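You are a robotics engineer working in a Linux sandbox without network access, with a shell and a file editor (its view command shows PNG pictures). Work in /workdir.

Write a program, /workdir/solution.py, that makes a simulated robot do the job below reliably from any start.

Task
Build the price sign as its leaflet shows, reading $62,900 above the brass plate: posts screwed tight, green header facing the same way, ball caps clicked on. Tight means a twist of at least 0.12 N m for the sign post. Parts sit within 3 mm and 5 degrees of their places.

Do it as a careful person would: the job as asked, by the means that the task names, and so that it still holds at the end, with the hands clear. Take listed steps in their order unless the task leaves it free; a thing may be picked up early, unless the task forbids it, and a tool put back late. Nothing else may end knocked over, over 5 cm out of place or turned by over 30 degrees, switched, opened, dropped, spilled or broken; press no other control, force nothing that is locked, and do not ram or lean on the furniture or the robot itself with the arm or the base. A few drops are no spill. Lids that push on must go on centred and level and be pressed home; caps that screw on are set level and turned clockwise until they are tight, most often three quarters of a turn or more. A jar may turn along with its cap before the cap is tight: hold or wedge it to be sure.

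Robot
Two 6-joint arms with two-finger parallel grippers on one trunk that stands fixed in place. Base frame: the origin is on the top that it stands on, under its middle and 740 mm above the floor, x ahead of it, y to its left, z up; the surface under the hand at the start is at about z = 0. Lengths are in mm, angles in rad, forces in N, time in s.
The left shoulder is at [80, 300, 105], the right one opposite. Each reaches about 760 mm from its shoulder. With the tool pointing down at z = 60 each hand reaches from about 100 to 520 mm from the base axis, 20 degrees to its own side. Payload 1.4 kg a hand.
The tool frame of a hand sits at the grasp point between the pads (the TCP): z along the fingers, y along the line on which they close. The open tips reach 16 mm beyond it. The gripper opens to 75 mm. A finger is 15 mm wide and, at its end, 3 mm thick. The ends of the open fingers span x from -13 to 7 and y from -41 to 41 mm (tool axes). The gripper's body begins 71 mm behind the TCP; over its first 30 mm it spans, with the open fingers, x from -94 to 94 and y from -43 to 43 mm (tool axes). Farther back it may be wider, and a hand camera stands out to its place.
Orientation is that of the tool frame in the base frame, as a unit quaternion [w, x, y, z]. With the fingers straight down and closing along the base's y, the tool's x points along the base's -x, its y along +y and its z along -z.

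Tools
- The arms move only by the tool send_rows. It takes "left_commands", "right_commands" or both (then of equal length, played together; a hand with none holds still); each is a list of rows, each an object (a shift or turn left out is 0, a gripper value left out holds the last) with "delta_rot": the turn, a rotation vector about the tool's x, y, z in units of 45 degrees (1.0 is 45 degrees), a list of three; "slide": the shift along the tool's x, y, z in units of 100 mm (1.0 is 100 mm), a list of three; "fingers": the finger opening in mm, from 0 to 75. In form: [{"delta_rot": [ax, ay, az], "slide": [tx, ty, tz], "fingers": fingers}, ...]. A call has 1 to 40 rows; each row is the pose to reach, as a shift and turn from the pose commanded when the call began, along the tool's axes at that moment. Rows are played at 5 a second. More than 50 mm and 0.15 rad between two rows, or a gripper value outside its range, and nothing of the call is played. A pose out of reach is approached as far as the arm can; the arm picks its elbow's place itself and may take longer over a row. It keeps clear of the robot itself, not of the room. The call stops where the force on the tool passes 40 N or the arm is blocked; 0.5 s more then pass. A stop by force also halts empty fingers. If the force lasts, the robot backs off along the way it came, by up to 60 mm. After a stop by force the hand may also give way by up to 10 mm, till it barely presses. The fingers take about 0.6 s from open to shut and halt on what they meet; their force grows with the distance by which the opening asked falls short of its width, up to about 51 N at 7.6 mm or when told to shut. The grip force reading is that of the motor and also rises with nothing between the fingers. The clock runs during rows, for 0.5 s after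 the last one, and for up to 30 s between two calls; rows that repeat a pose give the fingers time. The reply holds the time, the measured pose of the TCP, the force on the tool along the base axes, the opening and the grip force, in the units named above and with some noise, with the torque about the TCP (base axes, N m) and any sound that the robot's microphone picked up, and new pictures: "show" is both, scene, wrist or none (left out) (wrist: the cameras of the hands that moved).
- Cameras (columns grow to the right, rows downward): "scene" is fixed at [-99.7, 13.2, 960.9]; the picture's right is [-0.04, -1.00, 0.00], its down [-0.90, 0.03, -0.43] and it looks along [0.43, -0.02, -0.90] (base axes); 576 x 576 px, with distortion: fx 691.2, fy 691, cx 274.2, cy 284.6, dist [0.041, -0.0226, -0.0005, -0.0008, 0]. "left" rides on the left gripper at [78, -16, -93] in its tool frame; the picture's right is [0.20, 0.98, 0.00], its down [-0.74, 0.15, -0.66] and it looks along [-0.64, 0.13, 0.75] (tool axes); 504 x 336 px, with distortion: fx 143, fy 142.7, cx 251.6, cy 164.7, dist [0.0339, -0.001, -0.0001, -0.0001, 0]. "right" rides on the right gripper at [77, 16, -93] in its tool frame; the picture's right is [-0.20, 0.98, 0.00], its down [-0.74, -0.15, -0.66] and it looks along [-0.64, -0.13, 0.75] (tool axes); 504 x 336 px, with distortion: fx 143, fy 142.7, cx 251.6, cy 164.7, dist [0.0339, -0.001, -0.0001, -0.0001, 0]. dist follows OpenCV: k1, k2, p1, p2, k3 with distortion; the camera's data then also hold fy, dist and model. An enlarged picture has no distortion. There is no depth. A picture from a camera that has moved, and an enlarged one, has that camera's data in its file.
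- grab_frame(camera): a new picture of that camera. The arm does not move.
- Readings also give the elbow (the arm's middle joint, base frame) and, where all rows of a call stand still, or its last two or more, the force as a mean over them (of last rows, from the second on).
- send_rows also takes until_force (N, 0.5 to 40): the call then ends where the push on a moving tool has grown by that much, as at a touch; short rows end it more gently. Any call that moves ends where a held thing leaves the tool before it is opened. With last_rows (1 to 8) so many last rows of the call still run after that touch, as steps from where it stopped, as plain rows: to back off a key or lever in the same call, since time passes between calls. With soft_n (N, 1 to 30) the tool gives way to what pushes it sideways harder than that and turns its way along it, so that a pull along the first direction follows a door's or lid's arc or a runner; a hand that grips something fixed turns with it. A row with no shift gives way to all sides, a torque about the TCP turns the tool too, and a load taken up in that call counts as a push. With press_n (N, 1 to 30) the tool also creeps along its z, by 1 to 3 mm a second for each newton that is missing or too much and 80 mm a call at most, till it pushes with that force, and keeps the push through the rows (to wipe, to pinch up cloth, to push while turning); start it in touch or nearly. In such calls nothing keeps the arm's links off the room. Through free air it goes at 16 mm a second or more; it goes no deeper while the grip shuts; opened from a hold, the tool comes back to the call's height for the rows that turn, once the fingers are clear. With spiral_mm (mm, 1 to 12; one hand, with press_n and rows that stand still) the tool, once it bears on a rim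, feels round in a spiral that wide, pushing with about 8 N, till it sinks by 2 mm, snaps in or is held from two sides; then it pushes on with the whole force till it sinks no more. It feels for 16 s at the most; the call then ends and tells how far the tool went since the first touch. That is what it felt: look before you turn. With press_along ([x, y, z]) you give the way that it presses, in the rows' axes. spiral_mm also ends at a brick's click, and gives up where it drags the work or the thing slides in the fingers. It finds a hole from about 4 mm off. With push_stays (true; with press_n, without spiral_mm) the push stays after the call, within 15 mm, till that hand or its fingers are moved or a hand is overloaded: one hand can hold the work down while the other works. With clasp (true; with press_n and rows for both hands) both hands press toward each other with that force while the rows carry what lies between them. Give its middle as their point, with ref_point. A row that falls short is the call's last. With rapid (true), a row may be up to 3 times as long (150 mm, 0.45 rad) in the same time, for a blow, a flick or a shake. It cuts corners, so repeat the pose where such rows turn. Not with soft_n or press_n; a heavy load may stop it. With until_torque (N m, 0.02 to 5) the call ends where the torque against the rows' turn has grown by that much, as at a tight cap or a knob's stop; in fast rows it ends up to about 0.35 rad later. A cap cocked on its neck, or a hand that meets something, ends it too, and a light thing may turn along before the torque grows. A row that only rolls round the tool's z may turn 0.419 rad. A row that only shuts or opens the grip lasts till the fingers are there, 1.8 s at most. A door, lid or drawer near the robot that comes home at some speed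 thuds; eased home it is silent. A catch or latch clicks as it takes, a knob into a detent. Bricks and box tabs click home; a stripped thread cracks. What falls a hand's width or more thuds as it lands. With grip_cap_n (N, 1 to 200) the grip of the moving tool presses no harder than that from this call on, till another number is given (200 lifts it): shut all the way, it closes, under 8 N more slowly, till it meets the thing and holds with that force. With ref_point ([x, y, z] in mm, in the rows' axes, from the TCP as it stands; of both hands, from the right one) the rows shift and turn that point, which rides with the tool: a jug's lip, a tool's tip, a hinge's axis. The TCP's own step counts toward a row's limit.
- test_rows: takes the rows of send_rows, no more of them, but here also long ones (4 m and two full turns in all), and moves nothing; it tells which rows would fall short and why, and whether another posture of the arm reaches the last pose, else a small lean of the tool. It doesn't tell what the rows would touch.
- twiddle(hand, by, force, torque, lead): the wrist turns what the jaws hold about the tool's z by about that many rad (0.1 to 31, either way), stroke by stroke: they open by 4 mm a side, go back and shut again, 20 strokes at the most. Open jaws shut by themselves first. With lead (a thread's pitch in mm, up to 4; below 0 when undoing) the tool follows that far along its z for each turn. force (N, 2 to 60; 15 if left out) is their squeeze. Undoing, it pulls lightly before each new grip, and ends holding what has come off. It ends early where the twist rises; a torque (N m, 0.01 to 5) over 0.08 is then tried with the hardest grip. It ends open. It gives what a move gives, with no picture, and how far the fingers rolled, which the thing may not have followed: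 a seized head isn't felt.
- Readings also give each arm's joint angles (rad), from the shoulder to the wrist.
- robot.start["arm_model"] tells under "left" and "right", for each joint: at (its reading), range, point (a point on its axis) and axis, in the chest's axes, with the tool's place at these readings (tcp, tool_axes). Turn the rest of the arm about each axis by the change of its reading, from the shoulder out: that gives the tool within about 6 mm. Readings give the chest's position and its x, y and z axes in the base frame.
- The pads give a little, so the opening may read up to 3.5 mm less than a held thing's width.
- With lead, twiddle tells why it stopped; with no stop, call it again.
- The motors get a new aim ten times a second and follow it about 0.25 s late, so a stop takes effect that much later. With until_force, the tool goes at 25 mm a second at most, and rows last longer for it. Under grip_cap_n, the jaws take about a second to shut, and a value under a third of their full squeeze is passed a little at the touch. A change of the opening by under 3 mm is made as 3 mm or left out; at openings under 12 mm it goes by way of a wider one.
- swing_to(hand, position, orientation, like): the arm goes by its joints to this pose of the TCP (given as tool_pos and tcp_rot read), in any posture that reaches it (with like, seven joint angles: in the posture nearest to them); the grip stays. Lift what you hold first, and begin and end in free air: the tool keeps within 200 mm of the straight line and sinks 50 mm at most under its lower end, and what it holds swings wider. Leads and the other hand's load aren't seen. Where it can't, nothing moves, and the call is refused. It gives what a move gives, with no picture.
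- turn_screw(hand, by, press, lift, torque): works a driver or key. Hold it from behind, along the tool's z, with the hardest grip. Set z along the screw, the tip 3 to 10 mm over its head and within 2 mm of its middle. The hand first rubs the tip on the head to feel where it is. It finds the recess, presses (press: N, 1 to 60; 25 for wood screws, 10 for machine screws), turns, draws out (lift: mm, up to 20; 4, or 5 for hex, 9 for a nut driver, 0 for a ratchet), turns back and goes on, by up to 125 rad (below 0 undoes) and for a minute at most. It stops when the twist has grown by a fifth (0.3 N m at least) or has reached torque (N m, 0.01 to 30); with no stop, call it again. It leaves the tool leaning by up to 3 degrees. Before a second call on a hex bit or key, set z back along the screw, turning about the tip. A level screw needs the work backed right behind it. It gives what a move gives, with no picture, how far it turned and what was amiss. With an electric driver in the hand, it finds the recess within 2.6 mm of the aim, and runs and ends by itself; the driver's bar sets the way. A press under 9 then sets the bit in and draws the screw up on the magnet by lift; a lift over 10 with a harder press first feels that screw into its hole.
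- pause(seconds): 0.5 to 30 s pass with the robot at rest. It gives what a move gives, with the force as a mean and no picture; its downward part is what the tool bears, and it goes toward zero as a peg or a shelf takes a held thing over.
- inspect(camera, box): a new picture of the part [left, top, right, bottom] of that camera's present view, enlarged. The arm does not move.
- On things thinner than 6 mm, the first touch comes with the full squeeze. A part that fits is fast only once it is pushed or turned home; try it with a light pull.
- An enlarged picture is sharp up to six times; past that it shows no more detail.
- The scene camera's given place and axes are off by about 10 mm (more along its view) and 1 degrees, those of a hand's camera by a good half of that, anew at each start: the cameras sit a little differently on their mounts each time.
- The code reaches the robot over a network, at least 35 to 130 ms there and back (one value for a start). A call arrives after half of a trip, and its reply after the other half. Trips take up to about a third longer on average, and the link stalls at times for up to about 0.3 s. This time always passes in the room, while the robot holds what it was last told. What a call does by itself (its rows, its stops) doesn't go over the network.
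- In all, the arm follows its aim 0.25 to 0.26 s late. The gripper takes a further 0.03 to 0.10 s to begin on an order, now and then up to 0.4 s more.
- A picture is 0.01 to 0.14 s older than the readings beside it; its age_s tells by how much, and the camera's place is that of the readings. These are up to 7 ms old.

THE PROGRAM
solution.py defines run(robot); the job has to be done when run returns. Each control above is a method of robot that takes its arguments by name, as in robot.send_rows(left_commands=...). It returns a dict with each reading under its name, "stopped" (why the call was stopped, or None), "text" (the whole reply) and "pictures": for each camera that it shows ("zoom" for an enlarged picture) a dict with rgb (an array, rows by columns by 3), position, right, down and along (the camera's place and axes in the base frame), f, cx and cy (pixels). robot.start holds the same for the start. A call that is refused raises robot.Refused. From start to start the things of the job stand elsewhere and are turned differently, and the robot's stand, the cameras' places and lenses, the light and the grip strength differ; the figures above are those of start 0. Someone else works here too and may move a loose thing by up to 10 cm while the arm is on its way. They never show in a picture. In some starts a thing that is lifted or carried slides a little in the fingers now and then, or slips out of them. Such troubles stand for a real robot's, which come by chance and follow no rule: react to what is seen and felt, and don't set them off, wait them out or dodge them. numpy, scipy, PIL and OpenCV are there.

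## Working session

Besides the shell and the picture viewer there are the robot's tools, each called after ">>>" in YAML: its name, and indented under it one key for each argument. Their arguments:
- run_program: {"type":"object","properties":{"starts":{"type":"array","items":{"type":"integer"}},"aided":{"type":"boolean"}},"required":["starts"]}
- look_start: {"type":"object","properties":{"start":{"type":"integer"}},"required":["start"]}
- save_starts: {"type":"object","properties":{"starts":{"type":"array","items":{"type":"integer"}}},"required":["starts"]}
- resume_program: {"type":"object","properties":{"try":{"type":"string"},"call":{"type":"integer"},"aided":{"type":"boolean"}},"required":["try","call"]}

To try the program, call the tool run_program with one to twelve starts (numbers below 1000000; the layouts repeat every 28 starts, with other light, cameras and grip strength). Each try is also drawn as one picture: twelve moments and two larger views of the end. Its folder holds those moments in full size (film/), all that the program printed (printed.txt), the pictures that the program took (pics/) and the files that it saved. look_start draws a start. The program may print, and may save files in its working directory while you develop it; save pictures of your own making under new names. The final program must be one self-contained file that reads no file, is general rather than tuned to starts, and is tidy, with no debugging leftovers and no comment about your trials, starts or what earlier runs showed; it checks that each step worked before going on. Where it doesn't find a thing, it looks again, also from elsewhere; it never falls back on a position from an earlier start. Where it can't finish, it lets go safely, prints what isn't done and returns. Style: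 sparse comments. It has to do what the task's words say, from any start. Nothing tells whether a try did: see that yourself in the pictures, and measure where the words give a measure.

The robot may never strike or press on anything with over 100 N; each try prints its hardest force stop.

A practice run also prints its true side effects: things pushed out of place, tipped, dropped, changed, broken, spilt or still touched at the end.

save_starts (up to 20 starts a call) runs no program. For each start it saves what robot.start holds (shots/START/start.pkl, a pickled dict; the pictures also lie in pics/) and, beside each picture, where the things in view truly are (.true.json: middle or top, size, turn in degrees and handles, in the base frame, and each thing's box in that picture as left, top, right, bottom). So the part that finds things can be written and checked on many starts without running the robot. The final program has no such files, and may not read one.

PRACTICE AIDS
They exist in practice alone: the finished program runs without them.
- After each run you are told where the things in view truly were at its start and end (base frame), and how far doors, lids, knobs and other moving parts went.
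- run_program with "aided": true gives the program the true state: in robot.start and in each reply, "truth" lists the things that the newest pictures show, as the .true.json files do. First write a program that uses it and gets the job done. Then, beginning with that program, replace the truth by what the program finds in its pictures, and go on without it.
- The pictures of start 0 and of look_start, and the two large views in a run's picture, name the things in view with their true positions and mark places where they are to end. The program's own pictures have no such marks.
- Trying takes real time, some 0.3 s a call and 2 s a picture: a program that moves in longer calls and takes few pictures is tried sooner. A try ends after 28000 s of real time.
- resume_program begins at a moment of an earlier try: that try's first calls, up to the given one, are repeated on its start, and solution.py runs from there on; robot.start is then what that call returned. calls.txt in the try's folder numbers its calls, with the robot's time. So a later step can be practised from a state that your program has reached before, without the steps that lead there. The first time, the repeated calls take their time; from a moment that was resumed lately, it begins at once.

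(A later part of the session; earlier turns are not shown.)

```bash
cd /workdir && wc -l src/*.py && cat src/a_geom.py src/e_belief.py src/f_arm.py
```

```text
  184 src/a_geom.py
  271 src/b_vision.py
   69 src/c_chain.py
  103 src/d_parts.py
  182 src/e_belief.py
  194 src/f_arm.py
  205 src/g_bench.py
  203 src/h_plan.py
  478 src/i_job.py
 1889 total
import itertools
import re
from collections import namedtuple

import cv2
import numpy as np
from scipy.linalg import block_diag
from scipy.spatial import ConvexHull
from scipy.spatial.distance import cdist
from scipy.spatial.transform import Rotation

# ---------------------------------------------------------------- geometry

X, Y, Z = np.eye(3)
DEG = np.pi / 180
inv = np.linalg.inv
norm = np.linalg.norm


def unit(v):
    return v / np.maximum(norm(v, axis=-1, keepdims=True), 1e-12)


def rot(v):
    return cv2.Rodrigues(np.asarray(v, float))[0]


def rotvec(R):
    return Rotation.from_matrix(R[:3, :3]).as_rotvec()


def upright(R):
    u, _, v = np.linalg.svd(R)
    return u @ v


def skew(v):
    return np.array([[0, -v[2], v[1]], [v[2], 0, -v[0]], [-v[1], v[0], 0]])


def pose(R=np.eye(3), p=(0, 0, 0)):
    T = np.eye(4)
    T[:3, :3], T[:3, 3] = R, p
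    return T


def shift(x=0., y=0., z=0.):
    return pose(p=(x, y, z))


def turn(axis, angle):
    return pose(rot(axis * angle))


def flat(x, y, yaw, z=0.):
    return pose(rot(Z * yaw), (x, y, z))


def twist(v):
    return pose(rot(v[3:6]), v[:3])


def untwist(T):
    return np.r_[T[:3, 3], rotvec(T)]


def adjoint(T):
    R = T[:3, :3]
    return np.block([[R, skew(T[:3, 3]) @ R], [np.zeros((3, 3)), R]])


def apply(T, pts):
    return np.asarray(pts) @ T[:3, :3].T + T[:3, 3]


def yaw_of(T):
    return np.arctan2(T[1, 0], T[0, 0])


def angle_between(a, b):
    return np.arccos(np.clip(unit(a) @ unit(b), -1, 1))


def blend(A, B, t):
    return pose(A[:3, :3] @ rot(t * rotvec(inv(A) @ B)), (1 - t) * A[:3, 3] + t * B[:3, 3])


class Solid:
    """A convex body with its faces and edges."""

    def __init__(self, pts):
        self.pts = pts = np.asarray(pts, float)
        hull = ConvexHull(pts)
        self.planes = hull.equations[np.unique(hull.equations.round(4) + 0., axis=0, return_index=True)[1]]
        edges = []
        for i, (corners, others) in enumerate(zip(hull.simplices, hull.neighbors)):
            for k, j in enumerate(others):
                n, m = hull.equations[i, :3], hull.equations[j, :3]
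                if i < j and n @ m < 0.99999:
                    edges.append([*pts[np.delete(corners, k)], n, m])
        self.edges = np.array(edges)
        crate = np.c_[np.r_[np.eye(3), -np.eye(3)], np.r_[-pts.max(0), pts.min(0)]]
        self.bounds = crate if len(self.planes) > 10 else np.unique(np.r_[crate, self.planes].round(4) + 0., axis=0)

    def outline(self, eye, step):
        """Points on the silhouette seen from eye, with their tangents and outward directions."""
        a, b, n, m = self.edges.transpose(1, 0, 2)
        rim = (((eye - a) * n).sum(1) > 0) != (((eye - a) * m).sum(1) > 0)
        return sample_edges(a[rim], b[rim], (n + m)[rim], step)

    def hides(self, eye, pts, reach=0.995):
        """Whether the sight line from eye to each point passes through this body."""
        height = self.planes[:, :3] @ eye + self.planes[:, 3]
        rate = (pts - eye) @ self.planes[:, :3].T
        rate[np.abs(rate) < 1e-9] = 1e-9
        t = -height / rate
        enter = np.where(rate < 0, t, 0).max(1)
        return enter < np.minimum(np.where(rate > 0, t, np.inf).min(1), reach)

    def distance(self, pts):
        """A lower bound on the distance of points from this body."""
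        return np.max(self.bounds[:, :3] @ pts.T + self.bounds[:, 3:], 0)


def sample_edges(a, b, outward, step):
    count = np.maximum(1, np.round(norm(b - a, axis=1) / step)).astype(int)
    k = np.repeat(np.arange(len(a)), count)
    t = (np.arange(len(k)) - np.repeat(np.cumsum(count) - count, count) + 0.5) / count[k]
    return a[k] + t[:, None] * (b - a)[k], unit(b - a)[k], unit(outward)[k]


def box(x, y, z):
    return Solid(list(itertools.product(x, y, z)))


def lathe(*profile, sides=24, x=0.):
    a = np.arange(sides) * 2 * np.pi / sides
    return Solid([(x + r * np.cos(t), r * np.sin(t), z) for r, z in profile for t in a])


def passes_near(eye, pts, centres, radii):
    """Whether the sight line from eye to each point meets one of the balls."""
    length = norm(pts - eye, axis=1)[:, None]
    ahead = (pts - eye) @ (centres - eye).T / length
    nearest = np.clip(ahead, 0, length)
    return (((centres - eye) ** 2).sum(1) - 2 * nearest * ahead + nearest ** 2 < np.square(radii)).any(1)


class Shape:
    """Convex solids of given materials; rims are the edges of openings in upward faces."""

    def __init__(self, *solids, rims=()):
        self.solids, self.rims = solids, np.array(rims, float).reshape(-1, 3, 3)
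        self.material = solids[0][1]
        self.pts = np.vstack([solid.pts for solid, _ in solids])
        self.centre = (self.pts.min(0) + self.pts.max(0)) / 2
        self.radius = norm(self.pts - self.centre, axis=1).max()
        skin = np.vstack([self.pts] + [sample_edges(s.edges[:, 0], s.edges[:, 1], s.edges[:, 2], 8)[0] for s, _ in solids])
        self.skin = skin[np.unique((skin / 13).round(), axis=0, return_index=True)[1]]

    def hides(self, eye, pts, reach=0.995):
        hidden = passes_near(eye, pts, self.centre[None], self.radius)
        if hidden.any():
            hidden[hidden] = np.any([solid.hides(eye, pts[hidden], reach) for solid, _ in self.solids], 0)
        return hidden

    def distance(self, pts):
        return np.min([solid.distance(pts) for solid, _ in self.solids], 0)

    def contours(self, eye, step):
        """For each material: visible points of the outline, their tangents and their outward directions."""
        for solid, material in self.solids:
            p, tangent, out = solid.outline(eye, step)
            side = np.cross(tangent, unit(p - eye))
            side = unit(side * np.sign((side * out).sum(1))[:, None])
            keep = np.ones(len(p), bool)
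            for other, stuff in self.solids:
                if other is not solid:
                    keep &= ~other.hides(eye, p + 0.6 * side, np.inf if stuff == material else 0.999)
            yield material, p[keep], tangent[keep], side[keep]
        if len(self.rims) and eye[2] > self.rims[0, 0, 2]:
            p, tangent, out = sample_edges(*self.rims.transpose(1, 0, 2), step)
            keep = ~self.hides(eye, p + 0.3 * Z)
            yield "rim", p[keep], tangent[keep], out[keep]


# ---------------------------------------------------------------- what is believed about poses

SEEN = 0.4


class Belief:
    """A Kalman filter over the errors of all frames: cameras, arms and things. It is also the world's frame."""

    pose, located = np.eye(4), True

    def __init__(self):
        self.x, self.P = np.zeros(0), np.zeros((0, 0))

    def rates(self):
        return np.zeros((6, len(self.x)))

    def enrol(self, count):
        self.x, self.P = np.pad(self.x, (0, count)), np.pad(self.P, (0, count))
        return np.arange(len(self.x) - count, len(self.x))

    def fade(self, at, keep, sigma):
        """Keep that share of some errors and add new doubt to them."""
        self.x[at] *= keep
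        self.P[at] *= np.reshape(keep, (-1, 1))
        self.P[:, at] *= keep
        self.P[at, at] += np.square(sigma)

    def observe(self, pictures, things, blockers, doubt=None):
        """Learn from the outlines of things; tells for each thing in view what share of its outline was found."""
        prior, failed, things = self.x, {}, list(things)
        while things:
            self.x = prior
            P, shares = self.align(pictures, things, blockers, doubt)
            log("  saw", {t.name: round(float(s), 2) for t, s in shares.items()})  #dbg
            worst = min(shares, key=shares.get, default=None)
            if worst is None or shares[worst] > SEEN:
                self.P = P
                return failed | shares
            failed[worst] = shares[worst]
            things = [thing for thing in shares if thing is not worst]
        self.x = prior
        return failed

    def state(self):
        return self.x.copy(), self.P.copy()

    def align(self, pictures, things, blockers, doubt):
        prior, P, shares = self.x, self.P, {}
        for width in (1, 0.65, 0.4, 0.22, 0.1, 0.03):
            placed = [(blocker, blocker.pose) for blocker in blockers]
            terms = [Sighting(pic, thing, placed, width, doubt) for pic in pictures for thing in things]
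            things = [thing for thing in things if sum(t.sought for t in terms if t.thing is thing) >= 12]
            terms = [term for term in terms if term.thing in things]
            if not terms:
                self.x = prior
                return self.P, {}
            for tight in (1, 0.6, 0.4):
                H, weight, pull, blur = zip(*(term.linearise(tight) for term in terms))
                H, weight, blur = np.vstack(H), block_diag(*weight), np.diag(np.concatenate(blur) ** 2)
                gain = self.P @ H.T @ inv(np.eye(len(H)) + weight @ (H @ self.P @ H.T + blur))
                self.x = prior + gain @ (weight @ H @ (self.x - prior) - np.concatenate(pull))
            P = self.P - gain @ weight @ H @ self.P
        for thing in things:
            mine = [term for term in terms if term.thing is thing]
            shares[thing] = sum(term.fitting() for term in mine) / sum(term.sought for term in mine)
        return (P + P.T) / 2, shares


class Sighting:
    """The edges that one picture shows of one thing."""

    def __init__(self, pic, thing, blockers, width, doubt):
        self.pic, self.thing = pic, thing
        T, H = self.relative()
        doubt = H @ thing.belief.P @ H.T if doubt is None else np.diag(np.square(doubt))
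        eye, place = pic.pose[:3, 3], thing.pose

        def hidden(pts):
            pts = apply(place, pts)
            return np.any([b.hides(B, eye, pts) for b, B in blockers if b is not thing] + [np.zeros(len(pts))], 0)

        found, self.sought = find_edges(pic, T, thing.shape, doubt * width ** 2, hidden)
        self.p, self.px, self.normal = found[:3]
        self.reach, self.scatter = found[3][:, 0], found[4][:, 0]

    def relative(self):
        """The thing's pose in the camera's frame, and how its twist there depends on the errors."""
        T = self.thing.pose
        return inv(self.pic.pose) @ T, adjoint(inv(T)) @ (self.thing.rates() - self.pic.camera.rates())

    def misfit(self, T):
        return ((self.pic.project(apply(T, self.p)) - self.px) * self.normal).sum(1)

    def linearise(self, tight):
        T, H = self.relative()
        r, J = self.misfit(T), pixel_rates(self.pic, T, self.p, self.normal)
        spread = np.maximum(self.scatter, 0.3 * tight * self.reach)
        w = 1 / (1 + (r / (1.5 * spread)) ** 2) ** 2 / (2.5 * spread) ** 2
        blur = 0.08 + 0.15 * norm(T[:3, 3]) / self.pic.f[0]
        return H, J.T @ (w[:, None] * J), J.T @ (w * r), blur * np.repeat([1, 1 / self.thing.shape.radius], 3)

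    def fitting(self):
        return (np.abs(self.misfit(self.relative()[0])) < 3 * self.scatter).sum()


def doubts(x, y, z, about_x, about_y, about_z):
    return np.array([x, y, z, about_x * DEG, about_y * DEG, about_z * DEG])


def on_table(slide, spin):
    return doubts(slide, slide, 0, 0, 0, spin)


IN_SLOT = doubts(0.4, 0.4, 0.3, 1.5, 0.3, 0.7)
SCREWED = doubts(0.1, 0.1, 0.7, 0.1, 0.1, 0)
GRIPPED = doubts(0.7, 0.3, 0.7, 0.5, 1.5, 0.5)
SLIDING = doubts(4, 0.3, 4, 1, 8, 1)


class Frame:
    """A pose that rides on a parent frame; its error is a twist along the parent's axes about a pivot."""

    def __init__(self, belief):
        self.belief, self.at, self.parent = belief, belief.enrol(6), None
        self.pivot, self.rest = np.eye(4), turn(Z, -np.pi / 2)

    def attach(self, parent, rel, sigma, pivot=None):
        self.parent, self.pivot = parent, shift(*(rel[:3, 3] if pivot is None else pivot))
        self.rest = inv(self.pivot) @ rel
        self.belief.fade(self.at, 0, sigma)

    def loosen(self, sigma):
        self.belief.fade(self.at, 1, sigma)

    @property
    def located(self):
        return self.parent is not None and self.parent.located

    @property
    def rel(self):
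        return self.pivot @ twist(self.belief.x[self.at]) @ self.rest

    @property
    def pose(self):
        return self.parent.pose @ self.rel

    def rates(self):
        """How the world twist of this frame depends on the errors."""
        J = self.parent.rates()
        J[:, self.at] = adjoint(self.parent.pose @ self.pivot @ shift(*self.belief.x[self.at[:3]]))
        return J


class Thing(Frame):
    def __init__(self, belief, kind):
        super().__init__(belief)
        self.kind, self.shape, self.name = kind, kind.shape, kind.name
        self.sign = self.grasp = self.site = None

    def points(self):
        return apply(self.pose, self.shape.pts)

    def redefine(self, turned):
        """Relabel the sides of a symmetric thing."""
        self.rest = self.rest @ turned

    def hides(self, T, eye, pts):
        back = inv(T)
        return self.shape.hides(apply(back, eye), apply(back, pts))


class Camera(Frame):
    """The scene camera, or the camera of an arm."""

    def __init__(self, belief, name, shot, arm=None):
        super().__init__(belief)
        self.name, self.arm, self.table = name, arm, table_colour(shot["rgb"])
        self.mount = inv(arm.read) @ camera_pose(shot) if arm else camera_pose(shot)
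        self.attach(arm or belief, self.mount, doubts(6, 6, 6, 0.6, 0.6, 0.6) if arm else doubts(10, 10, 16, 1, 1, 1))
        self.lens = Picture(shot, self)


# ---------------------------------------------------------------- an arm

class Arm:
    """One arm: its readings, how it truly stands beside them, and its moves. Poses and angles are true ones."""

    PLAY, located = 0.003, True

    def __init__(self, robot, belief, side):
        self.robot, self.belief, self.name = robot, belief, side
        self.chain = Chain(robot.start, side)
        self.offset, self.sag, self.play = (belief.enrol(6) for _ in range(3))
        belief.fade(self.offset, 0, [0.025, 0.025, 0.025, 0.04, 0.04, 0.04])
        belief.fade(self.sag, 0, 0.02)
        belief.fade(self.play, 0, self.PLAY)
        self.fingers = {s: Thing(belief, kind) for s, kind in FINGERS.items()}
        self.read_q = self.held = self.cache = self.aim = None
        self.barred, self.heard = [], ""
        self.take(robot.start)
        self.camera = Camera(belief, side, robot.start["pictures"][side], self)
        outward = flat(*self.chain.points[0, :2], np.sign(self.chain.points[0, 1]) * 70 * DEG)
        self.rest = self.chain.inverse(outward @ shift(270, 0, 260) @ DOWN @ turn(Y, -40 * DEG))

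    def take(self, reply):
        def reading(key):
            return np.array(reply[f"{self.name}_{key}"], float)

        self.gap, self.force, self.moment = float(reading("finger_gap")), reading("wrist_force"), reading("moment")
        self.angles = reading("joint angles")[Chain.JOINTS]
        self.stand(pose(Rotation.from_quat(np.roll(reading("tcp_rot"), -1)).as_matrix(), reading("tool_pos")))
        self.aim = self.read
        self.heard += str(reply.get("heard", ""))
        for s, finger in self.fingers.items():
            finger.attach(self, shift(y=s * self.gap / 2), 0)
        return reply

    def stand(self, read):
        q = self.chain.inverse(read)
        q = q if np.abs(q - self.angles).max() < 0.08 else self.angles
        if self.read_q is not None:
            keep = np.exp(-np.abs(q - self.read_q) / 0.5 - norm(q - self.read_q) / 2)
            self.belief.fade(self.play, keep, self.PLAY * np.sqrt(1 - keep ** 2))
        self.read, self.read_q, self.load = read, q, self.loads(q)

    def loads(self, q):
        """The weight's lever on each joint, roughly 1 at full reach."""
        T, points, axes = self.chain.forward(q)
        masses = [(T[..., :3, :3] @ [-40, 0, -110] + T[..., :3, 3], 6),
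                  ((points[..., 2, :] + points[..., 3, :]) / 2, 3), ((points[..., 1, :] + points[..., 2, :]) / 2, 2)]
        return sum((np.cross(at[..., None, :] - points, -Z) * axes).sum(-1) * (np.arange(6) < joints)
                   for at, joints in masses) / 400

    def bend(self, load):
        x = self.belief.x
        return x[self.offset] + x[self.sag] * load + x[self.play]

    @property
    def q(self):
        return self.read_q + self.bend(self.load)

    def stance(self):
        q = self.q
        if self.cache is None or (self.cache[0] != q).any():
            self.cache = q, self.chain.forward(q), {}
        return self.cache[1]

    @property
    def pose(self):
        return self.stance()[0]

    def rates(self):
        _, points, axes = self.stance()
        screws = np.c_[np.cross(points, axes), axes].T
        J = self.belief.rates()
        J[:, self.offset], J[:, self.sag], J[:, self.play] = screws, screws * self.load, screws
        return J

    def readings_for(self, q):
        return q - self.bend(self.loads(q - self.bend(self.load)))

    def margin(self, q):
        return self.chain.margin(self.readings_for(q))

    def balls(self, q, gap):
        """Centres and radii of balls that enclose the gripper and the links; the fingers come first."""
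        T, points, _ = self.chain.forward(q)
        tool = np.vstack([(FINGER_BALLS + [0, gap / 2, 0, 0]) * [1, s, 1, 1] for s in (-1, 1)]
                         + [PALM_BALLS, [*self.camera.rel[:3, 3], 23]])
        links = [points[..., j, :] * (1 - t) + points[..., j + 1, :] * t
                 for j, steps in ((1, 4), (2, 5), (3, 2), (4, 1)) for t in np.arange(steps) / steps]
        centres = tool[:, :3] @ np.swapaxes(T[..., :3, :3], -1, -2) + T[..., None, :3, 3]
        return np.concatenate([centres, np.stack(links, -2)], -2), np.r_[tool[:, 3], np.full(len(links), 48)]

    def own_room(self, q, centres, radii):
        """How far balls are from the arm's own upper link, column and foot plate."""
        points = self.chain.forward(q)[1]
        foot, gaps = points[:, :1] * (1, 1, 0), []
        for a, b, radius in ((points[:, 1:2], points[:, 2:3], 38), (foot, points[:, 1:2], 52),
                             (foot + 20 * X - 85 * Y, foot + 20 * X + 85 * Y, 28)):
            t = np.clip(((centres - a) * (b - a)).sum(-1) / ((b - a) ** 2).sum(-1), 0, 1)
            gaps.append(norm(centres - a - t[..., None] * (b - a), axis=-1) - radii - radius)
        return np.min(gaps, (0, 2))

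    def hides(self, _, eye, pts):
        self.stance()
        if self.gap not in self.cache[2]:
            self.cache[2][self.gap] = self.balls(self.q, self.gap)
        centres, radii = self.cache[2][self.gap]
        keep = (radii > 8) & (norm(centres - eye, axis=1) > radii + 20)
        return passes_near(eye, pts, centres[keep], radii[keep] + 0.008 * norm(centres[keep] - eye, axis=1))

    def commands(self, rows, **extra):
        return {f"{self.name}_commands": [{"delta_rot": (rotvec(D) * 4 / np.pi).tolist(),
                                           "slide": (D[:3, 3] / 100).tolist(), **extra} for D in rows]}

    def send(self, rows, fingers=None, bearing=False, **options):
        """Play rows, given as poses relative to the aim: where the tool tends to come to rest under its command.

        With bearing, something below may keep the tool from getting down to its aim.
        """
        extra = {} if fingers is None else {"fingers": float(np.clip(fingers, 0, 75))}
        aim = self.aim @ rows[-1]
        reply = self.take(self.robot.send_rows(**self.commands(rows, **extra), **options))
        short = shift(z=(aim - self.read)[2, 3])
        if "row's line" in (reply["stopped"] or ""):
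            self.aim = inv(short) @ aim
        elif not (reply["stopped"] or fell_short(reply)):
            share = min(1, 0.3 + norm(untwist(rows[-1]) * np.repeat([1, 200], 3)) / 80)
            self.aim = blend(aim, short @ self.read if bearing else self.read, share)
        log(f"  {self.name} {len(rows)} rows", options, "at", self.pose[:3, 3].round(1), "F", self.force, "M", self.moment, "gap", self.gap, reply["stopped"], reply["clock"])  #dbg
        return reply

    def rollable(self, angles):
        """The last of these turns about the tool's z that the robot can make."""
        if len(angles):
            text = self.robot.test_rows(**self.commands([turn(Z, angle) for angle in angles]))["text"]
            short = re.search(r"fall short: row (\d+)", text)
            angles = angles[:int(short[1]) - 1] if short else angles
        return angles[-1] if len(angles) else 0.

    def reaches(self, q):
        rows = self.rows_to(np.linspace(self.q, q, 21)[1:])
        return "no clear posture" not in self.robot.test_rows(**self.commands(rows))["text"]

    def rows_to(self, qs):
        model = self.chain.forward(self.read_q)[0]
        return inv(self.aim) @ self.read @ inv(model) @ self.chain.forward(self.readings_for(qs))[0]

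    def follow(self, path, **options):
        """Go through a list of joint angles; returns the last reply."""
        fine = np.vstack([np.linspace(a, b, int(np.abs(b - a).max() / 0.01) + 2) for a, b in zip(path, path[1:])])
        T = self.chain.forward(fine)[0]
        steps = np.maximum(norm(np.diff(T[:, :3, 3], axis=0), axis=1) / 32, norm(np.diff(T[:, :3, :3], axis=0), axis=(1, 2)) / 0.15)
        way = np.r_[0, np.cumsum(steps)]
        count = int(way[-1]) + 1
        marks = np.r_[np.linspace(0, way[-1], count + 1)[1:-1], way[-1] - min(0.3, way[-1] / count / 2), way[-1]]
        qs = np.stack([np.interp(marks, way, angles) for angles in fine.T], 1)
        parts = np.array_split(qs, (len(qs) - 1) // 24 + 1)
        for part in parts:
            rows = self.rows_to(part)
            rows = np.concatenate([between(np.eye(4), rows[0], 40), rows[1:]])
            reply = self.send(rows, **{k: v for k, v in options.items() if k != "show" or part is parts[-1]})
            if reply["stopped"]:
                break
        return reply

    def row_to(self, T):
        row = self.rows_to(self.chain.inverse(T))
        return inv(self.pose) @ T if np.isnan(row).any() else row

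    def move(self, T, step=25., hold=0, **options):
        """Go straight to a pose nearby."""
        goal = self.row_to(T)
        return self.send(between(np.eye(4), goal, step) + [goal] * hold, **options)

    def grip(self, gap, **options):
        return self.send([np.eye(4)] * 3, fingers=gap, **options)

    def roll(self, angle, step, **options):
        return self.send([turn(Z, a) for a in np.linspace(0, angle, int(abs(angle) / step) + 2)[1:]], **options)

    def lost_hold(self):
        return self.held is not None and self.gap < self.held.kind.grasps[self.held.grasp].width - 5


def fell_short(reply):
    return "out of reach" in reply["text"]


def between(A, B, step):
    """Poses from just after A to B, at most step mm apart."""
    count = int(max(norm(B[:3, 3] - A[:3, 3]) / step, norm(rotvec(inv(A) @ B)) / 0.12)) + 1
    return [blend(A, B, t) for t in np.arange(1, count + 1) / count]
```

```bash
cd /workdir && cat src/i_job.py
```

```text
# ---------------------------------------------------------------- looking and handling

TAPS = 20


class Landing:
    """The way of a held thing down to its site."""

    def __init__(self, arm, site, spin):
        self.arm, self.thing, self.site, self.spin = arm, arm.held, site, spin

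    def seat(self):
        return self.site.anchor.pose @ self.site.rel @ self.spin

    def tool(self, x=0., y=0., z=0., yaw=0.):
        """The tool's pose that holds the thing so far off its seat."""
        return shift(x, y, z) @ self.seat() @ turn(Z, yaw) @ inv(self.thing.rel)

    def offset(self):
        return np.r_[(self.thing.pose - self.seat())[:3, 3], yaw_of(inv(self.seat()) @ self.thing.pose)]

    def descend(self, force, x=0., y=0., yaw=0., depth=4):
        """Go down till the thing bears with that force; returns how high above its seat it stays."""
        self.arm.move(self.tool(x, y, -depth, yaw), step=2.5, until_force=force)
        return self.height()

    def tap(self, x, y, yaw):
        """Lift the thing a little and set it down softly elsewhere; returns how far it sank."""
        level = self.offset()[2]
        self.arm.send([self.arm.row_to(self.tool(x, y, level + z, yaw)) for z in (3, 3, 3, 0.5, -2, -4.5)], bearing=True)
        return level - self.height()

    def height(self):
        if self.arm.lost_hold():
            raise Trouble(f"the {self.thing.name} slipped from the fingers")
        log("  left", (self.offset() * [1, 1, 1, 57.3]).round(2), (self.arm.pose[:3, :3].T @ np.r_[self.offset()[:2], 0]).round(1))  #dbg
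        return self.offset()[2]

    def feel(self, slack, dice):
        """Tap on the likeliest places of the opening in turn, till the thing is down to slack above its seat."""
        lever = self.thing.shape.pts[:, 0].max()
        guesses = dice.normal(size=(800, 3)) * [1.5, 1.5, 0 if self.thing.kind.round else 0.8]
        odds, near = np.ones(len(guesses)), np.exp(-cdist(guesses, guesses, "sqeuclidean") / 1.5)
        for _ in range(TAPS):
            odds *= 1 - 0.85 * np.exp(-((guesses - self.offset()[[0, 1, 3]] * [1, 1, lever]) ** 2).sum(1) / 1.3)
            if self.tap(*guesses[(near @ odds).argmax()] / [1, 1, lever]) > 2.2:
                if self.descend(6, *self.offset()[[0, 1, 3]]) <= slack:
                    return True
        return False


class Hands:
    """Looking, picking up and setting down."""

    def __init__(self, robot):
        self.bench = Bench(robot)
        self.planner = Planner(self.bench)

    def travel(self, arm, goal, fingers=None, margin=22, **options):
        if np.isnan(goal).any():
            raise Trouble(f"the place is out of the {arm.name} arm's reach")
        path = self.planner.route(arm, goal, max(arm.gap, fingers or 0), margin)
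        reply = arm.follow(path, fingers=fingers, **options)
        if reply["stopped"]:
            raise Trouble(f"the {arm.name} arm was stopped: {reply['stopped']}")
        return reply

    def go(self, arm, T, step=12, **options):
        reply = arm.move(T, step, **options)
        log("  err", (arm.pose - T)[:3, 3].round(2), (rotvec(inv(T) @ arm.pose) / DEG).round(2))  #dbg
        if reply["stopped"]:
            raise Trouble(f"the {arm.name} hand was stopped: {reply['stopped']}")
        if fell_short(reply) and norm((arm.pose - T)[:3, 3]) > 3:
            arm.barred.append(arm.chain.inverse(T))
            raise Trouble(f"the {arm.name} arm fell short")

    def park(self, arm):
        if np.abs(arm.q - arm.rest).max() > 0.15:
            self.travel(arm, arm.rest)

    def wake(self):
        """Find each hand camera's place from its view of the fingers, and clear the scene camera's view."""
        for arm in self.bench.arms:
            self.look_at_fingers(arm)
            arm.follow([arm.q, self.planner.raised(arm, arm.q, 45), self.planner.raised(arm, arm.q, 130), arm.rest])

    def look_at_fingers(self, arm):
        fingers = list(arm.fingers.values())
        self.bench.observe([self.bench.zoom(arm.camera, np.vstack([f.points() for f in fingers]), border=1.4)], fingers)

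    def look(self, arm, things, pts=None, reply=None):
        """Update things with the hand's camera, in a zoom on pts or in the whole view; tells which are amiss."""
        bench = self.bench
        pic = bench.shoot(arm.camera, reply) if pts is None else bench.zoom(arm.camera, pts, most=3)
        shares = bench.check([pic], things, bench.landmarks())
        return pic, [thing for thing in things if shares.get(thing, 1) < SEEN]

    def view(self, arm, things, pts, facing, but=()):
        """Go to where the hand's camera sees points from the side that they face, and take a close picture."""
        self.park(self.bench.other(arm))
        q = self.planner.vantage(arm, pts, facing, but=[*things, *but])
        if q is None:
            return None
        self.look(arm, [], reply=self.travel(arm, q, 55, margin=40, show="wrist"))
        return self.look(arm, things, pts)[0]

    def arms_for(self, pts):
        return sorted(self.bench.arms, key=lambda arm: norm(arm.chain.points[0] - pts.mean(0)))

    def survey(self):
        """Bring the places of all things up to date: from the scene camera, and from the hands where that fails."""
        bench = self.bench
        for arm in bench.arms:
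            self.park(arm)
        pic = bench.shoot(bench.scene)
        bench.forget_moved(pic)
        bench.search(pic)
        snap([pic], bench.located(), bench)  #dbg
        for y, x in itertools.product((330, 110, -110, -330), (160, 400)):
            if all(thing.located for thing in bench.things[1:]):
                return
            pts = np.array([x, y, 20.]) + 70 * np.array([X, Y, -X, -Y])
            arm = self.arms_for(pts)[0]
            self.park(bench.other(arm))
            q = self.planner.vantage(arm, pts, near=200, margin=90, but=bench.things)
            if q is not None:
                bench.search(self.look(arm, [], reply=self.travel(arm, q, margin=90, show="wrist"))[0])

    def read(self, things):
        """Read the faces of things that stand or lie together, from either side."""
        bench = self.bench
        for side, rank in itertools.product((1, -1), (0, 1)):
            things = [thing for thing in things if thing.located and thing.sign is None]
            if not things:
                return
            pts = np.vstack([apply(thing.pose, [(x, 0, z) for x in (-21, 21) for z in (14, 66)]) for thing in things])
            arm, facing = self.arms_for(pts)[rank], -side * things[0].pose[:3, 1]
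            if facing[2] > -0.5 and not arm.held and (pic := self.view(arm, things, pts, facing, bench.tiles)):
                for thing in things:
                    bench.read(pic, thing)
                self.look_at_fingers(arm)

    def find_plate(self):
        """Make the plinth's front the side that bears the brass plate."""
        bench, plinth = self.bench, self.bench.plinth

        def plate():
            return apply(plinth.pose, [(x, -36, z) for x in (-50, 50) for z in (10, 24)])

        if bench.shows_plate(bench.zoom(bench.scene, plate())):
            return
        plain = []
        for side in ("far", "near"):
            plinth.redefine(turn(Z, np.pi))
            views = (self.view(arm, [plinth], plate(), -plinth.pose[:3, 1]) for arm in self.arms_for(plate()))
            if pic := next(filter(None, views), None):
                if bench.shows_plate(pic):
                    return
                plain.append(side)
        if len(plain) != 1:
            raise Trouble("the brass plate was not found")
        if plain == ["near"]:
            plinth.redefine(turn(Z, np.pi))

    def surround(self, thing, arm, k, hold):
        """Bring the open fingers round a thing."""
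        grasp = thing.kind.grasps[k]
        log("PICK", thing.name, thing.sign, arm.name, k, thing.pose[:3, 3].round(1))  #dbg

        def goal():
            return thing.pose @ hold.spin @ grasp.pose

        reply = self.travel(arm, arm.chain.inverse(self.planner.above(arm, goal(), thing)), grasp.width + OPENING, show="wrist")
        if thing.parent is self.bench.belief:
            thing.loosen(on_table(1, 30 / thing.shape.radius))
        amiss = self.look(arm, [thing], reply=reply)[1]
        self.go(arm, self.planner.above(arm, goal(), thing))
        if self.look(arm, [thing], thing.points())[1] and amiss:
            raise Trouble(f"the {thing.name} is not where it was")
        self.go(arm, goal(), 8, until_force=15)
        self.look(arm, [thing], thing.points())
        self.go(arm, goal())

    def close_on(self, thing, arm, k, force=200):
        width = thing.kind.grasps[k].width
        arm.grip(0, grip_cap_n=force)
        if not width - 4.5 < arm.gap < width + 2:
            arm.grip(width + OPENING)
            raise Trouble(f"the fingers did not close on the {thing.name}")

    def leave(self, thing, arm):
        """Open the fingers, lift the hand and look back at a thing."""
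        arm.grip(arm.gap + OPENING)
        self.go(arm, self.planner.above(arm, arm.pose, thing))
        self.look(arm, [thing], thing.points())

    def pick(self, thing, arm, k, hold):
        self.surround(thing, arm, k, hold)
        self.close_on(thing, arm, k)
        thing.attach(arm, squeezed(inv(arm.pose) @ thing.pose @ hold.spin, thing.kind.grasps[k]), GRIPPED, 0 * Z)
        arm.held, thing.grasp, thing.site, start = thing, k, None, arm.pose
        self.go(arm, shift(*hold.out[0]) @ start, 8)
        if hold.out[1][:2].any():
            self.go(arm, shift(*hold.out[1]) @ start)

    def put(self, arm, site, hold, fit):
        bench, thing, landing = self.bench, arm.held, Landing(arm, site, hold.spin)
        log("PUT", thing.name, arm.name, landing.seat()[:3, 3].round(1))  #dbg
        watched = [thing] + [site.anchor] * (site.anchor is not bench.belief)

        def look():
            return self.look(arm, watched, np.r_[thing.points(), apply(landing.seat(), thing.shape.pts)])[1]

        reply = self.travel(arm, arm.chain.inverse(landing.tool(*hold.out[1])), show="wrist")
        amiss = self.look(arm, watched, reply=reply)[1]
        self.go(arm, landing.tool(*hold.out[1]))
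        if hold.out[1][:2].any():
            self.go(arm, landing.tool(*hold.out[0]))
        if site.anchor in look() and site.anchor in amiss:
            raise Trouble(f"the {site.anchor.name} is not where it was")
        for _ in range(3):
            for height in (8, 3.5):
                self.go(arm, landing.tool(z=site.entry + height), hold=1)
                look()
            seated = fit(landing)
            if site.anchor is not bench.belief:
                site.anchor.loosen(on_table(1, 0.3))
            if seated:
                break
            self.go(arm, shift(z=site.entry + 10 - landing.height()) @ arm.pose, 6)
            thing.loosen(SLIDING / 2)
            look()
        else:
            raise Trouble(f"the {thing.name} would not go into its place")
        look()
        log("  rel", untwist(inv(landing.seat()) @ thing.pose).round(2))  #dbg
        seat = shift(z=max(0, landing.height() - 1) * (site.anchor is not bench.belief)) @ site.rel @ hold.spin
        thing.attach(site.anchor, seat, on_table(1.5, 2) if site.anchor is bench.belief else IN_SLOT + doubts(0, 0, 1, 0, 0, 0))
        arm.held, thing.site = None, site
        self.leave(thing, arm)

    def lower(self, landing, slack=6.5):
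        """Lower the held thing, feeling for the opening if it stops short; tells whether it went down."""
        if landing.descend(6) > slack and landing.site.entry and not landing.feel(slack, self.planner.dice):
            return False
        return landing.descend(8, *landing.offset()[[0, 1, 3]]) < slack + 3

    def attainable(self, arm, tools):
        """Ask the robot about tool poses, and bar those that it cannot take."""
        blocked = [q for q in arm.chain.inverse(np.array(tools)) if not arm.reaches(q)]
        arm.barred += blocked
        log("BARRED" if blocked else "", blocked)  #dbg
        return not blocked

    def bring(self, thing, site, fit):
        """Take a thing to a site, setting it down and taking it anew on the way where the arm needs that."""
        bench, planner = self.bench, self.planner
        for _ in range(12):
            held = thing.parent in bench.arms
            if held:
                starts = {(thing.parent, thing.grasp): 0}
                plan = planner.onward(thing, site, starts, direct=False) or planner.onward(thing, site, starts)
            else:
                holds = planner.holds(thing, thing.pose, 0 if thing.parent is bench.belief else 12, askew=True)
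                plan = planner.onward(thing, site, {key: hold.cost for key, hold in holds.items()})
            if plan is None:
                break
            _, (arm, k), stop, hold = plan
            self.park(bench.other(arm))
            places = [stop.anchor.pose @ stop.rel @ hold.spin] + ([] if held else [thing.pose @ holds[arm, k].spin])
            if not self.attainable(arm, [place @ thing.kind.grasps[k].pose for place in places]):
                continue
            if not held:
                self.pick(thing, arm, k, holds[arm, k])
            self.put(arm, stop, hold, fit if stop is site else self.lower)
            if stop is site:
                return
        raise Trouble(f"no way was found to bring the {thing.name} to its place")

    def return_to(self, thing):
        """Bring the fingers round a part that is in its place; returns the arm and the grasp."""
        holds = self.planner.holds(thing, thing.pose, 0, thing.site.grasps, askew=True)
        for (arm, k), hold in sorted(holds.items(), key=lambda item: item[1].cost):
            self.park(self.bench.other(arm))
            if self.attainable(arm, [thing.pose @ hold.spin @ thing.kind.grasps[k].pose]):
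                self.surround(thing, arm, k, hold)
                return arm, k
        raise Trouble(f"the {thing.name} is out of reach")

    def back_off(self):
        """Note what has left the fingers and lift the hands clear."""
        for arm in self.bench.arms:
            if arm.lost_hold():
                log("DROPPED", arm.held.name)  #dbg
                arm.held.parent = arm.held.sign = None
                arm.held = None
            if arm.pose[2, 3] < 150:
                arm.follow([arm.q, self.planner.raised(arm, arm.q, 35)])


def squeezed(rel, grasp):
    """A part's pose in the tool once the pads have centred it and laid it along themselves."""
    wanted = inv(grasp.pose)
    off = untwist(rel @ inv(wanted))
    return twist(off * [1, 0, 1, 0, 1, 0]) @ wanted


# ---------------------------------------------------------------- the job

TWIST, PUSH = 0.2, 26

Step = namedtuple("Step", "name parts sign site fit fasten", defaults=[None])


class Job(Hands):
    def __init__(self, robot):
        super().__init__(robot)
        self.steps, self.done, self.front_known = list(self.leaflet()), [], False

    def leaflet(self):
        """The steps in the leaflet's order."""
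        bench, plinth = self.bench, self.bench.plinth
        ends, shoulder = (("left", -STUD_X), ("right", STUD_X)), POST_FOOT + POST_SHOULDER
        for k, sign in enumerate(PRICE):
            yield Step(f"tile {k + 1}", bench.tiles, sign, Site(plinth, plinth_slot(k), PLINTH_TOP - SLOT_FLOOR), self.lower)
        for name, x in ends:
            yield Step(f"{name} post", bench.posts, None, Site(plinth, shift(x, 0, POST_FOOT), 11.5, [0]), self.start_thread, self.tighten)
        yield Step("header", [bench.header], HEADING, Site(plinth, shift(z=shoulder), 24), self.lower)
        for name, x in ends:
            yield Step(f"{name} cap", bench.caps, None, Site(plinth, shift(x, 0, shoulder + BAR), 12), self.push_on, self.click)

    def roll_range(self, arm, gap, sense):
        """How far the hand can roll one way without meeting anything."""
        angles = sense * np.arange(0.12, 4.2, 0.12)
        q = arm.chain.inverse(np.array([arm.pose @ turn(Z, angle) for angle in angles]))
        free = (arm.margin(q) > 0.05) & (self.planner.room(arm, q, gap, self.bench.posts, slack=25) > 0)
        return arm.rollable(angles[:np.argmin(np.r_[free, False])])

    def spin_on(self, arm):
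        """A quick stroke with a light grip, which slips before the thread can suffer."""
        arm.grip(0, grip_cap_n=12)
        before = arm.read_q[5]  #dbg
        arm.roll(self.roll_range(arm, 20, 1), 0.3, until_torque=0.1)
        log("  SPIN", round(arm.read_q[5] - before, 2))  #dbg

    def meets_torque(self, arm):
        """A short, slow stroke with the grip as it is; tells whether the twist rose."""
        before = arm.read_q[5]  #dbg
        stopped = arm.roll(min(0.5, self.roll_range(arm, 20, 1)), 0.04, until_torque=TWIST)["stopped"]
        log("  STROKE", round(arm.read_q[5] - before, 2), bool(stopped), round(yaw_of(self.bench.plinth.pose) / DEG, 1))  #dbg
        return "torque" in (stopped or "")

    def start_thread(self, landing):
        seated = self.lower(landing, slack=8.5)
        if seated:
            self.spin_on(landing.arm)
        return seated

    def tighten(self, post):
        """Turn a post stroke by stroke until two slow strokes with the hardest grip meet the torque."""
        site, plinth = post.site, self.bench.plinth
        post.attach(plinth, site.rel @ shift(z=3), SCREWED * [1, 1, 3, 1, 1, 1])
        arm, k = self.return_to(post)
        for _ in range(24):
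            arm.roll(self.roll_range(arm, 32, -1), 0.38, fingers=32)
            plinth.loosen(on_table(1, 0.3))
            post.loosen(doubts(0, 0, 1.5, 0, 0, 0))
            self.look(arm, [post], np.r_[post.points(), apply(post.pose, 45 * np.array([X, Y, -X, -Y]))])
            axis = plinth.pose @ site.rel @ shift(z=70) @ DOWN
            self.go(arm, axis @ turn(Z, yaw_of(inv(axis) @ arm.pose)), hold=1)
            self.close_on(post, arm, k)
            log("  POSTZ", (post.rel - site.rel)[2, 3].round(2))  #dbg
            if self.meets_torque(arm) and self.meets_torque(arm):
                break
            self.spin_on(arm)
            arm.grip(32)
        else:
            raise Trouble("the post did not get tight")
        plinth.loosen(on_table(1, 0.5))
        self.leave(post, arm)

    def push_on(self, landing):
        landing.arm.heard = ""
        if landing.descend(6) > 10 and not landing.feel(10, self.planner.dice):
            return False
        height = landing.descend(PUSH, *landing.offset()[[0, 1, 3]], depth=25)
        return "snap" in landing.arm.heard or height < 8

    def click(self, cap):
        """Press a cap home with a fresh, straight grip, unless it was heard to snap on."""
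        for attempt in range(3):
            if any("snap" in arm.heard for arm in self.bench.arms):
                break
            if attempt == 2:
                raise Trouble("the cap did not click")
            arm, k = self.return_to(cap)
            self.close_on(cap, arm, k)
            arm.move(shift(z=-30) @ arm.pose, step=2, until_force=PUSH + 5)
            cap.loosen(doubts(0, 0, 3, 0, 0, 0))
            self.bench.plinth.loosen(on_table(1, 0.3))
            self.leave(cap, arm)
        for arm in self.bench.arms:
            arm.heard = ""

    def make_room(self, cap):
        """Move a cap aside early if the growing sign would shut it in."""
        planner = self.planner

        def costs():
            return {key: hold.cost for key, hold in planner.holds(cap, cap.pose, 0, askew=True).items()}

        now = costs()
        planner.foreseen = [(step.parts[0].shape, step.site.anchor.pose @ step.site.rel) for step in self.steps[:-2]]
        shut_in = now and min(costs().values(), default=np.inf) > min(now.values()) + 4
        site = min((step.site for step in self.steps[-2:]), key=lambda site: norm((site.anchor.pose @ site.rel - cap.pose)[:3, 3]))
        plan = shut_in and planner.onward(cap, site, now, direct=False)
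        planner.foreseen = []
        if plan:
            self.bring(cap, plan[2], self.lower)

    def choose(self, step):
        free = [part for part in step.parts if part.located and part.sign == step.sign
                and (part.site is step.site or part.parent is not step.site.anchor)]
        if not free:
            raise Trouble("the part was not found")
        place = (step.site.anchor.pose @ step.site.rel)[:3, 3]
        return min(free, key=lambda part: (part.parent not in self.bench.arms, norm(part.pose[:3, 3] - place)))

    def perform(self, step):
        part = self.choose(step)
        if part.site is not step.site:
            self.bring(part, step.site, step.fit)
        if step.fasten:
            step.fasten(part)
        log("  FINAL", untwist(inv(step.site.rel) @ part.rel).round(2))  #dbg

    def prepare(self):
        """Find the things, and learn what is still unknown about their faces."""
        bench = self.bench
        self.survey()
        if not (bench.plinth.located and bench.rack.located):
            raise Trouble("the plinth and the rack were not both found")
        if not self.front_known:
            self.find_plate()
            self.front_known = True
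        for left in (True, False):
            self.read([tile for tile in bench.tiles if tile.parent is bench.rack and (tile.rel[0, 3] < 0) == left])
        for thing in (*bench.tiles, bench.header):
            if thing.parent is bench.belief:
                self.read([thing])
        log("SIGNS", [tile.sign for tile in bench.tiles], bench.header.sign)  #dbg
        for cap in bench.caps:
            if cap.parent is bench.belief and not self.done:
                self.make_room(cap)

    def build(self):
        setbacks = 0
        self.wake()
        while len(self.done) < len(self.steps):
            try:
                self.back_off()
                self.prepare()
                for step in self.steps[len(self.done):]:
                    log("STEP", step.name, setbacks)  #dbg
                    self.perform(step)
                    self.done.append(step)
                    setbacks = 0
            except Trouble as trouble:
                log("TROUBLE", trouble)  #dbg
                print(self.steps[len(self.done)].name, trouble)  #dbg
                setbacks += 1
                if setbacks == 4:
                    break
        self.back_off()
        for arm in self.bench.arms:
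            self.park(arm)
```

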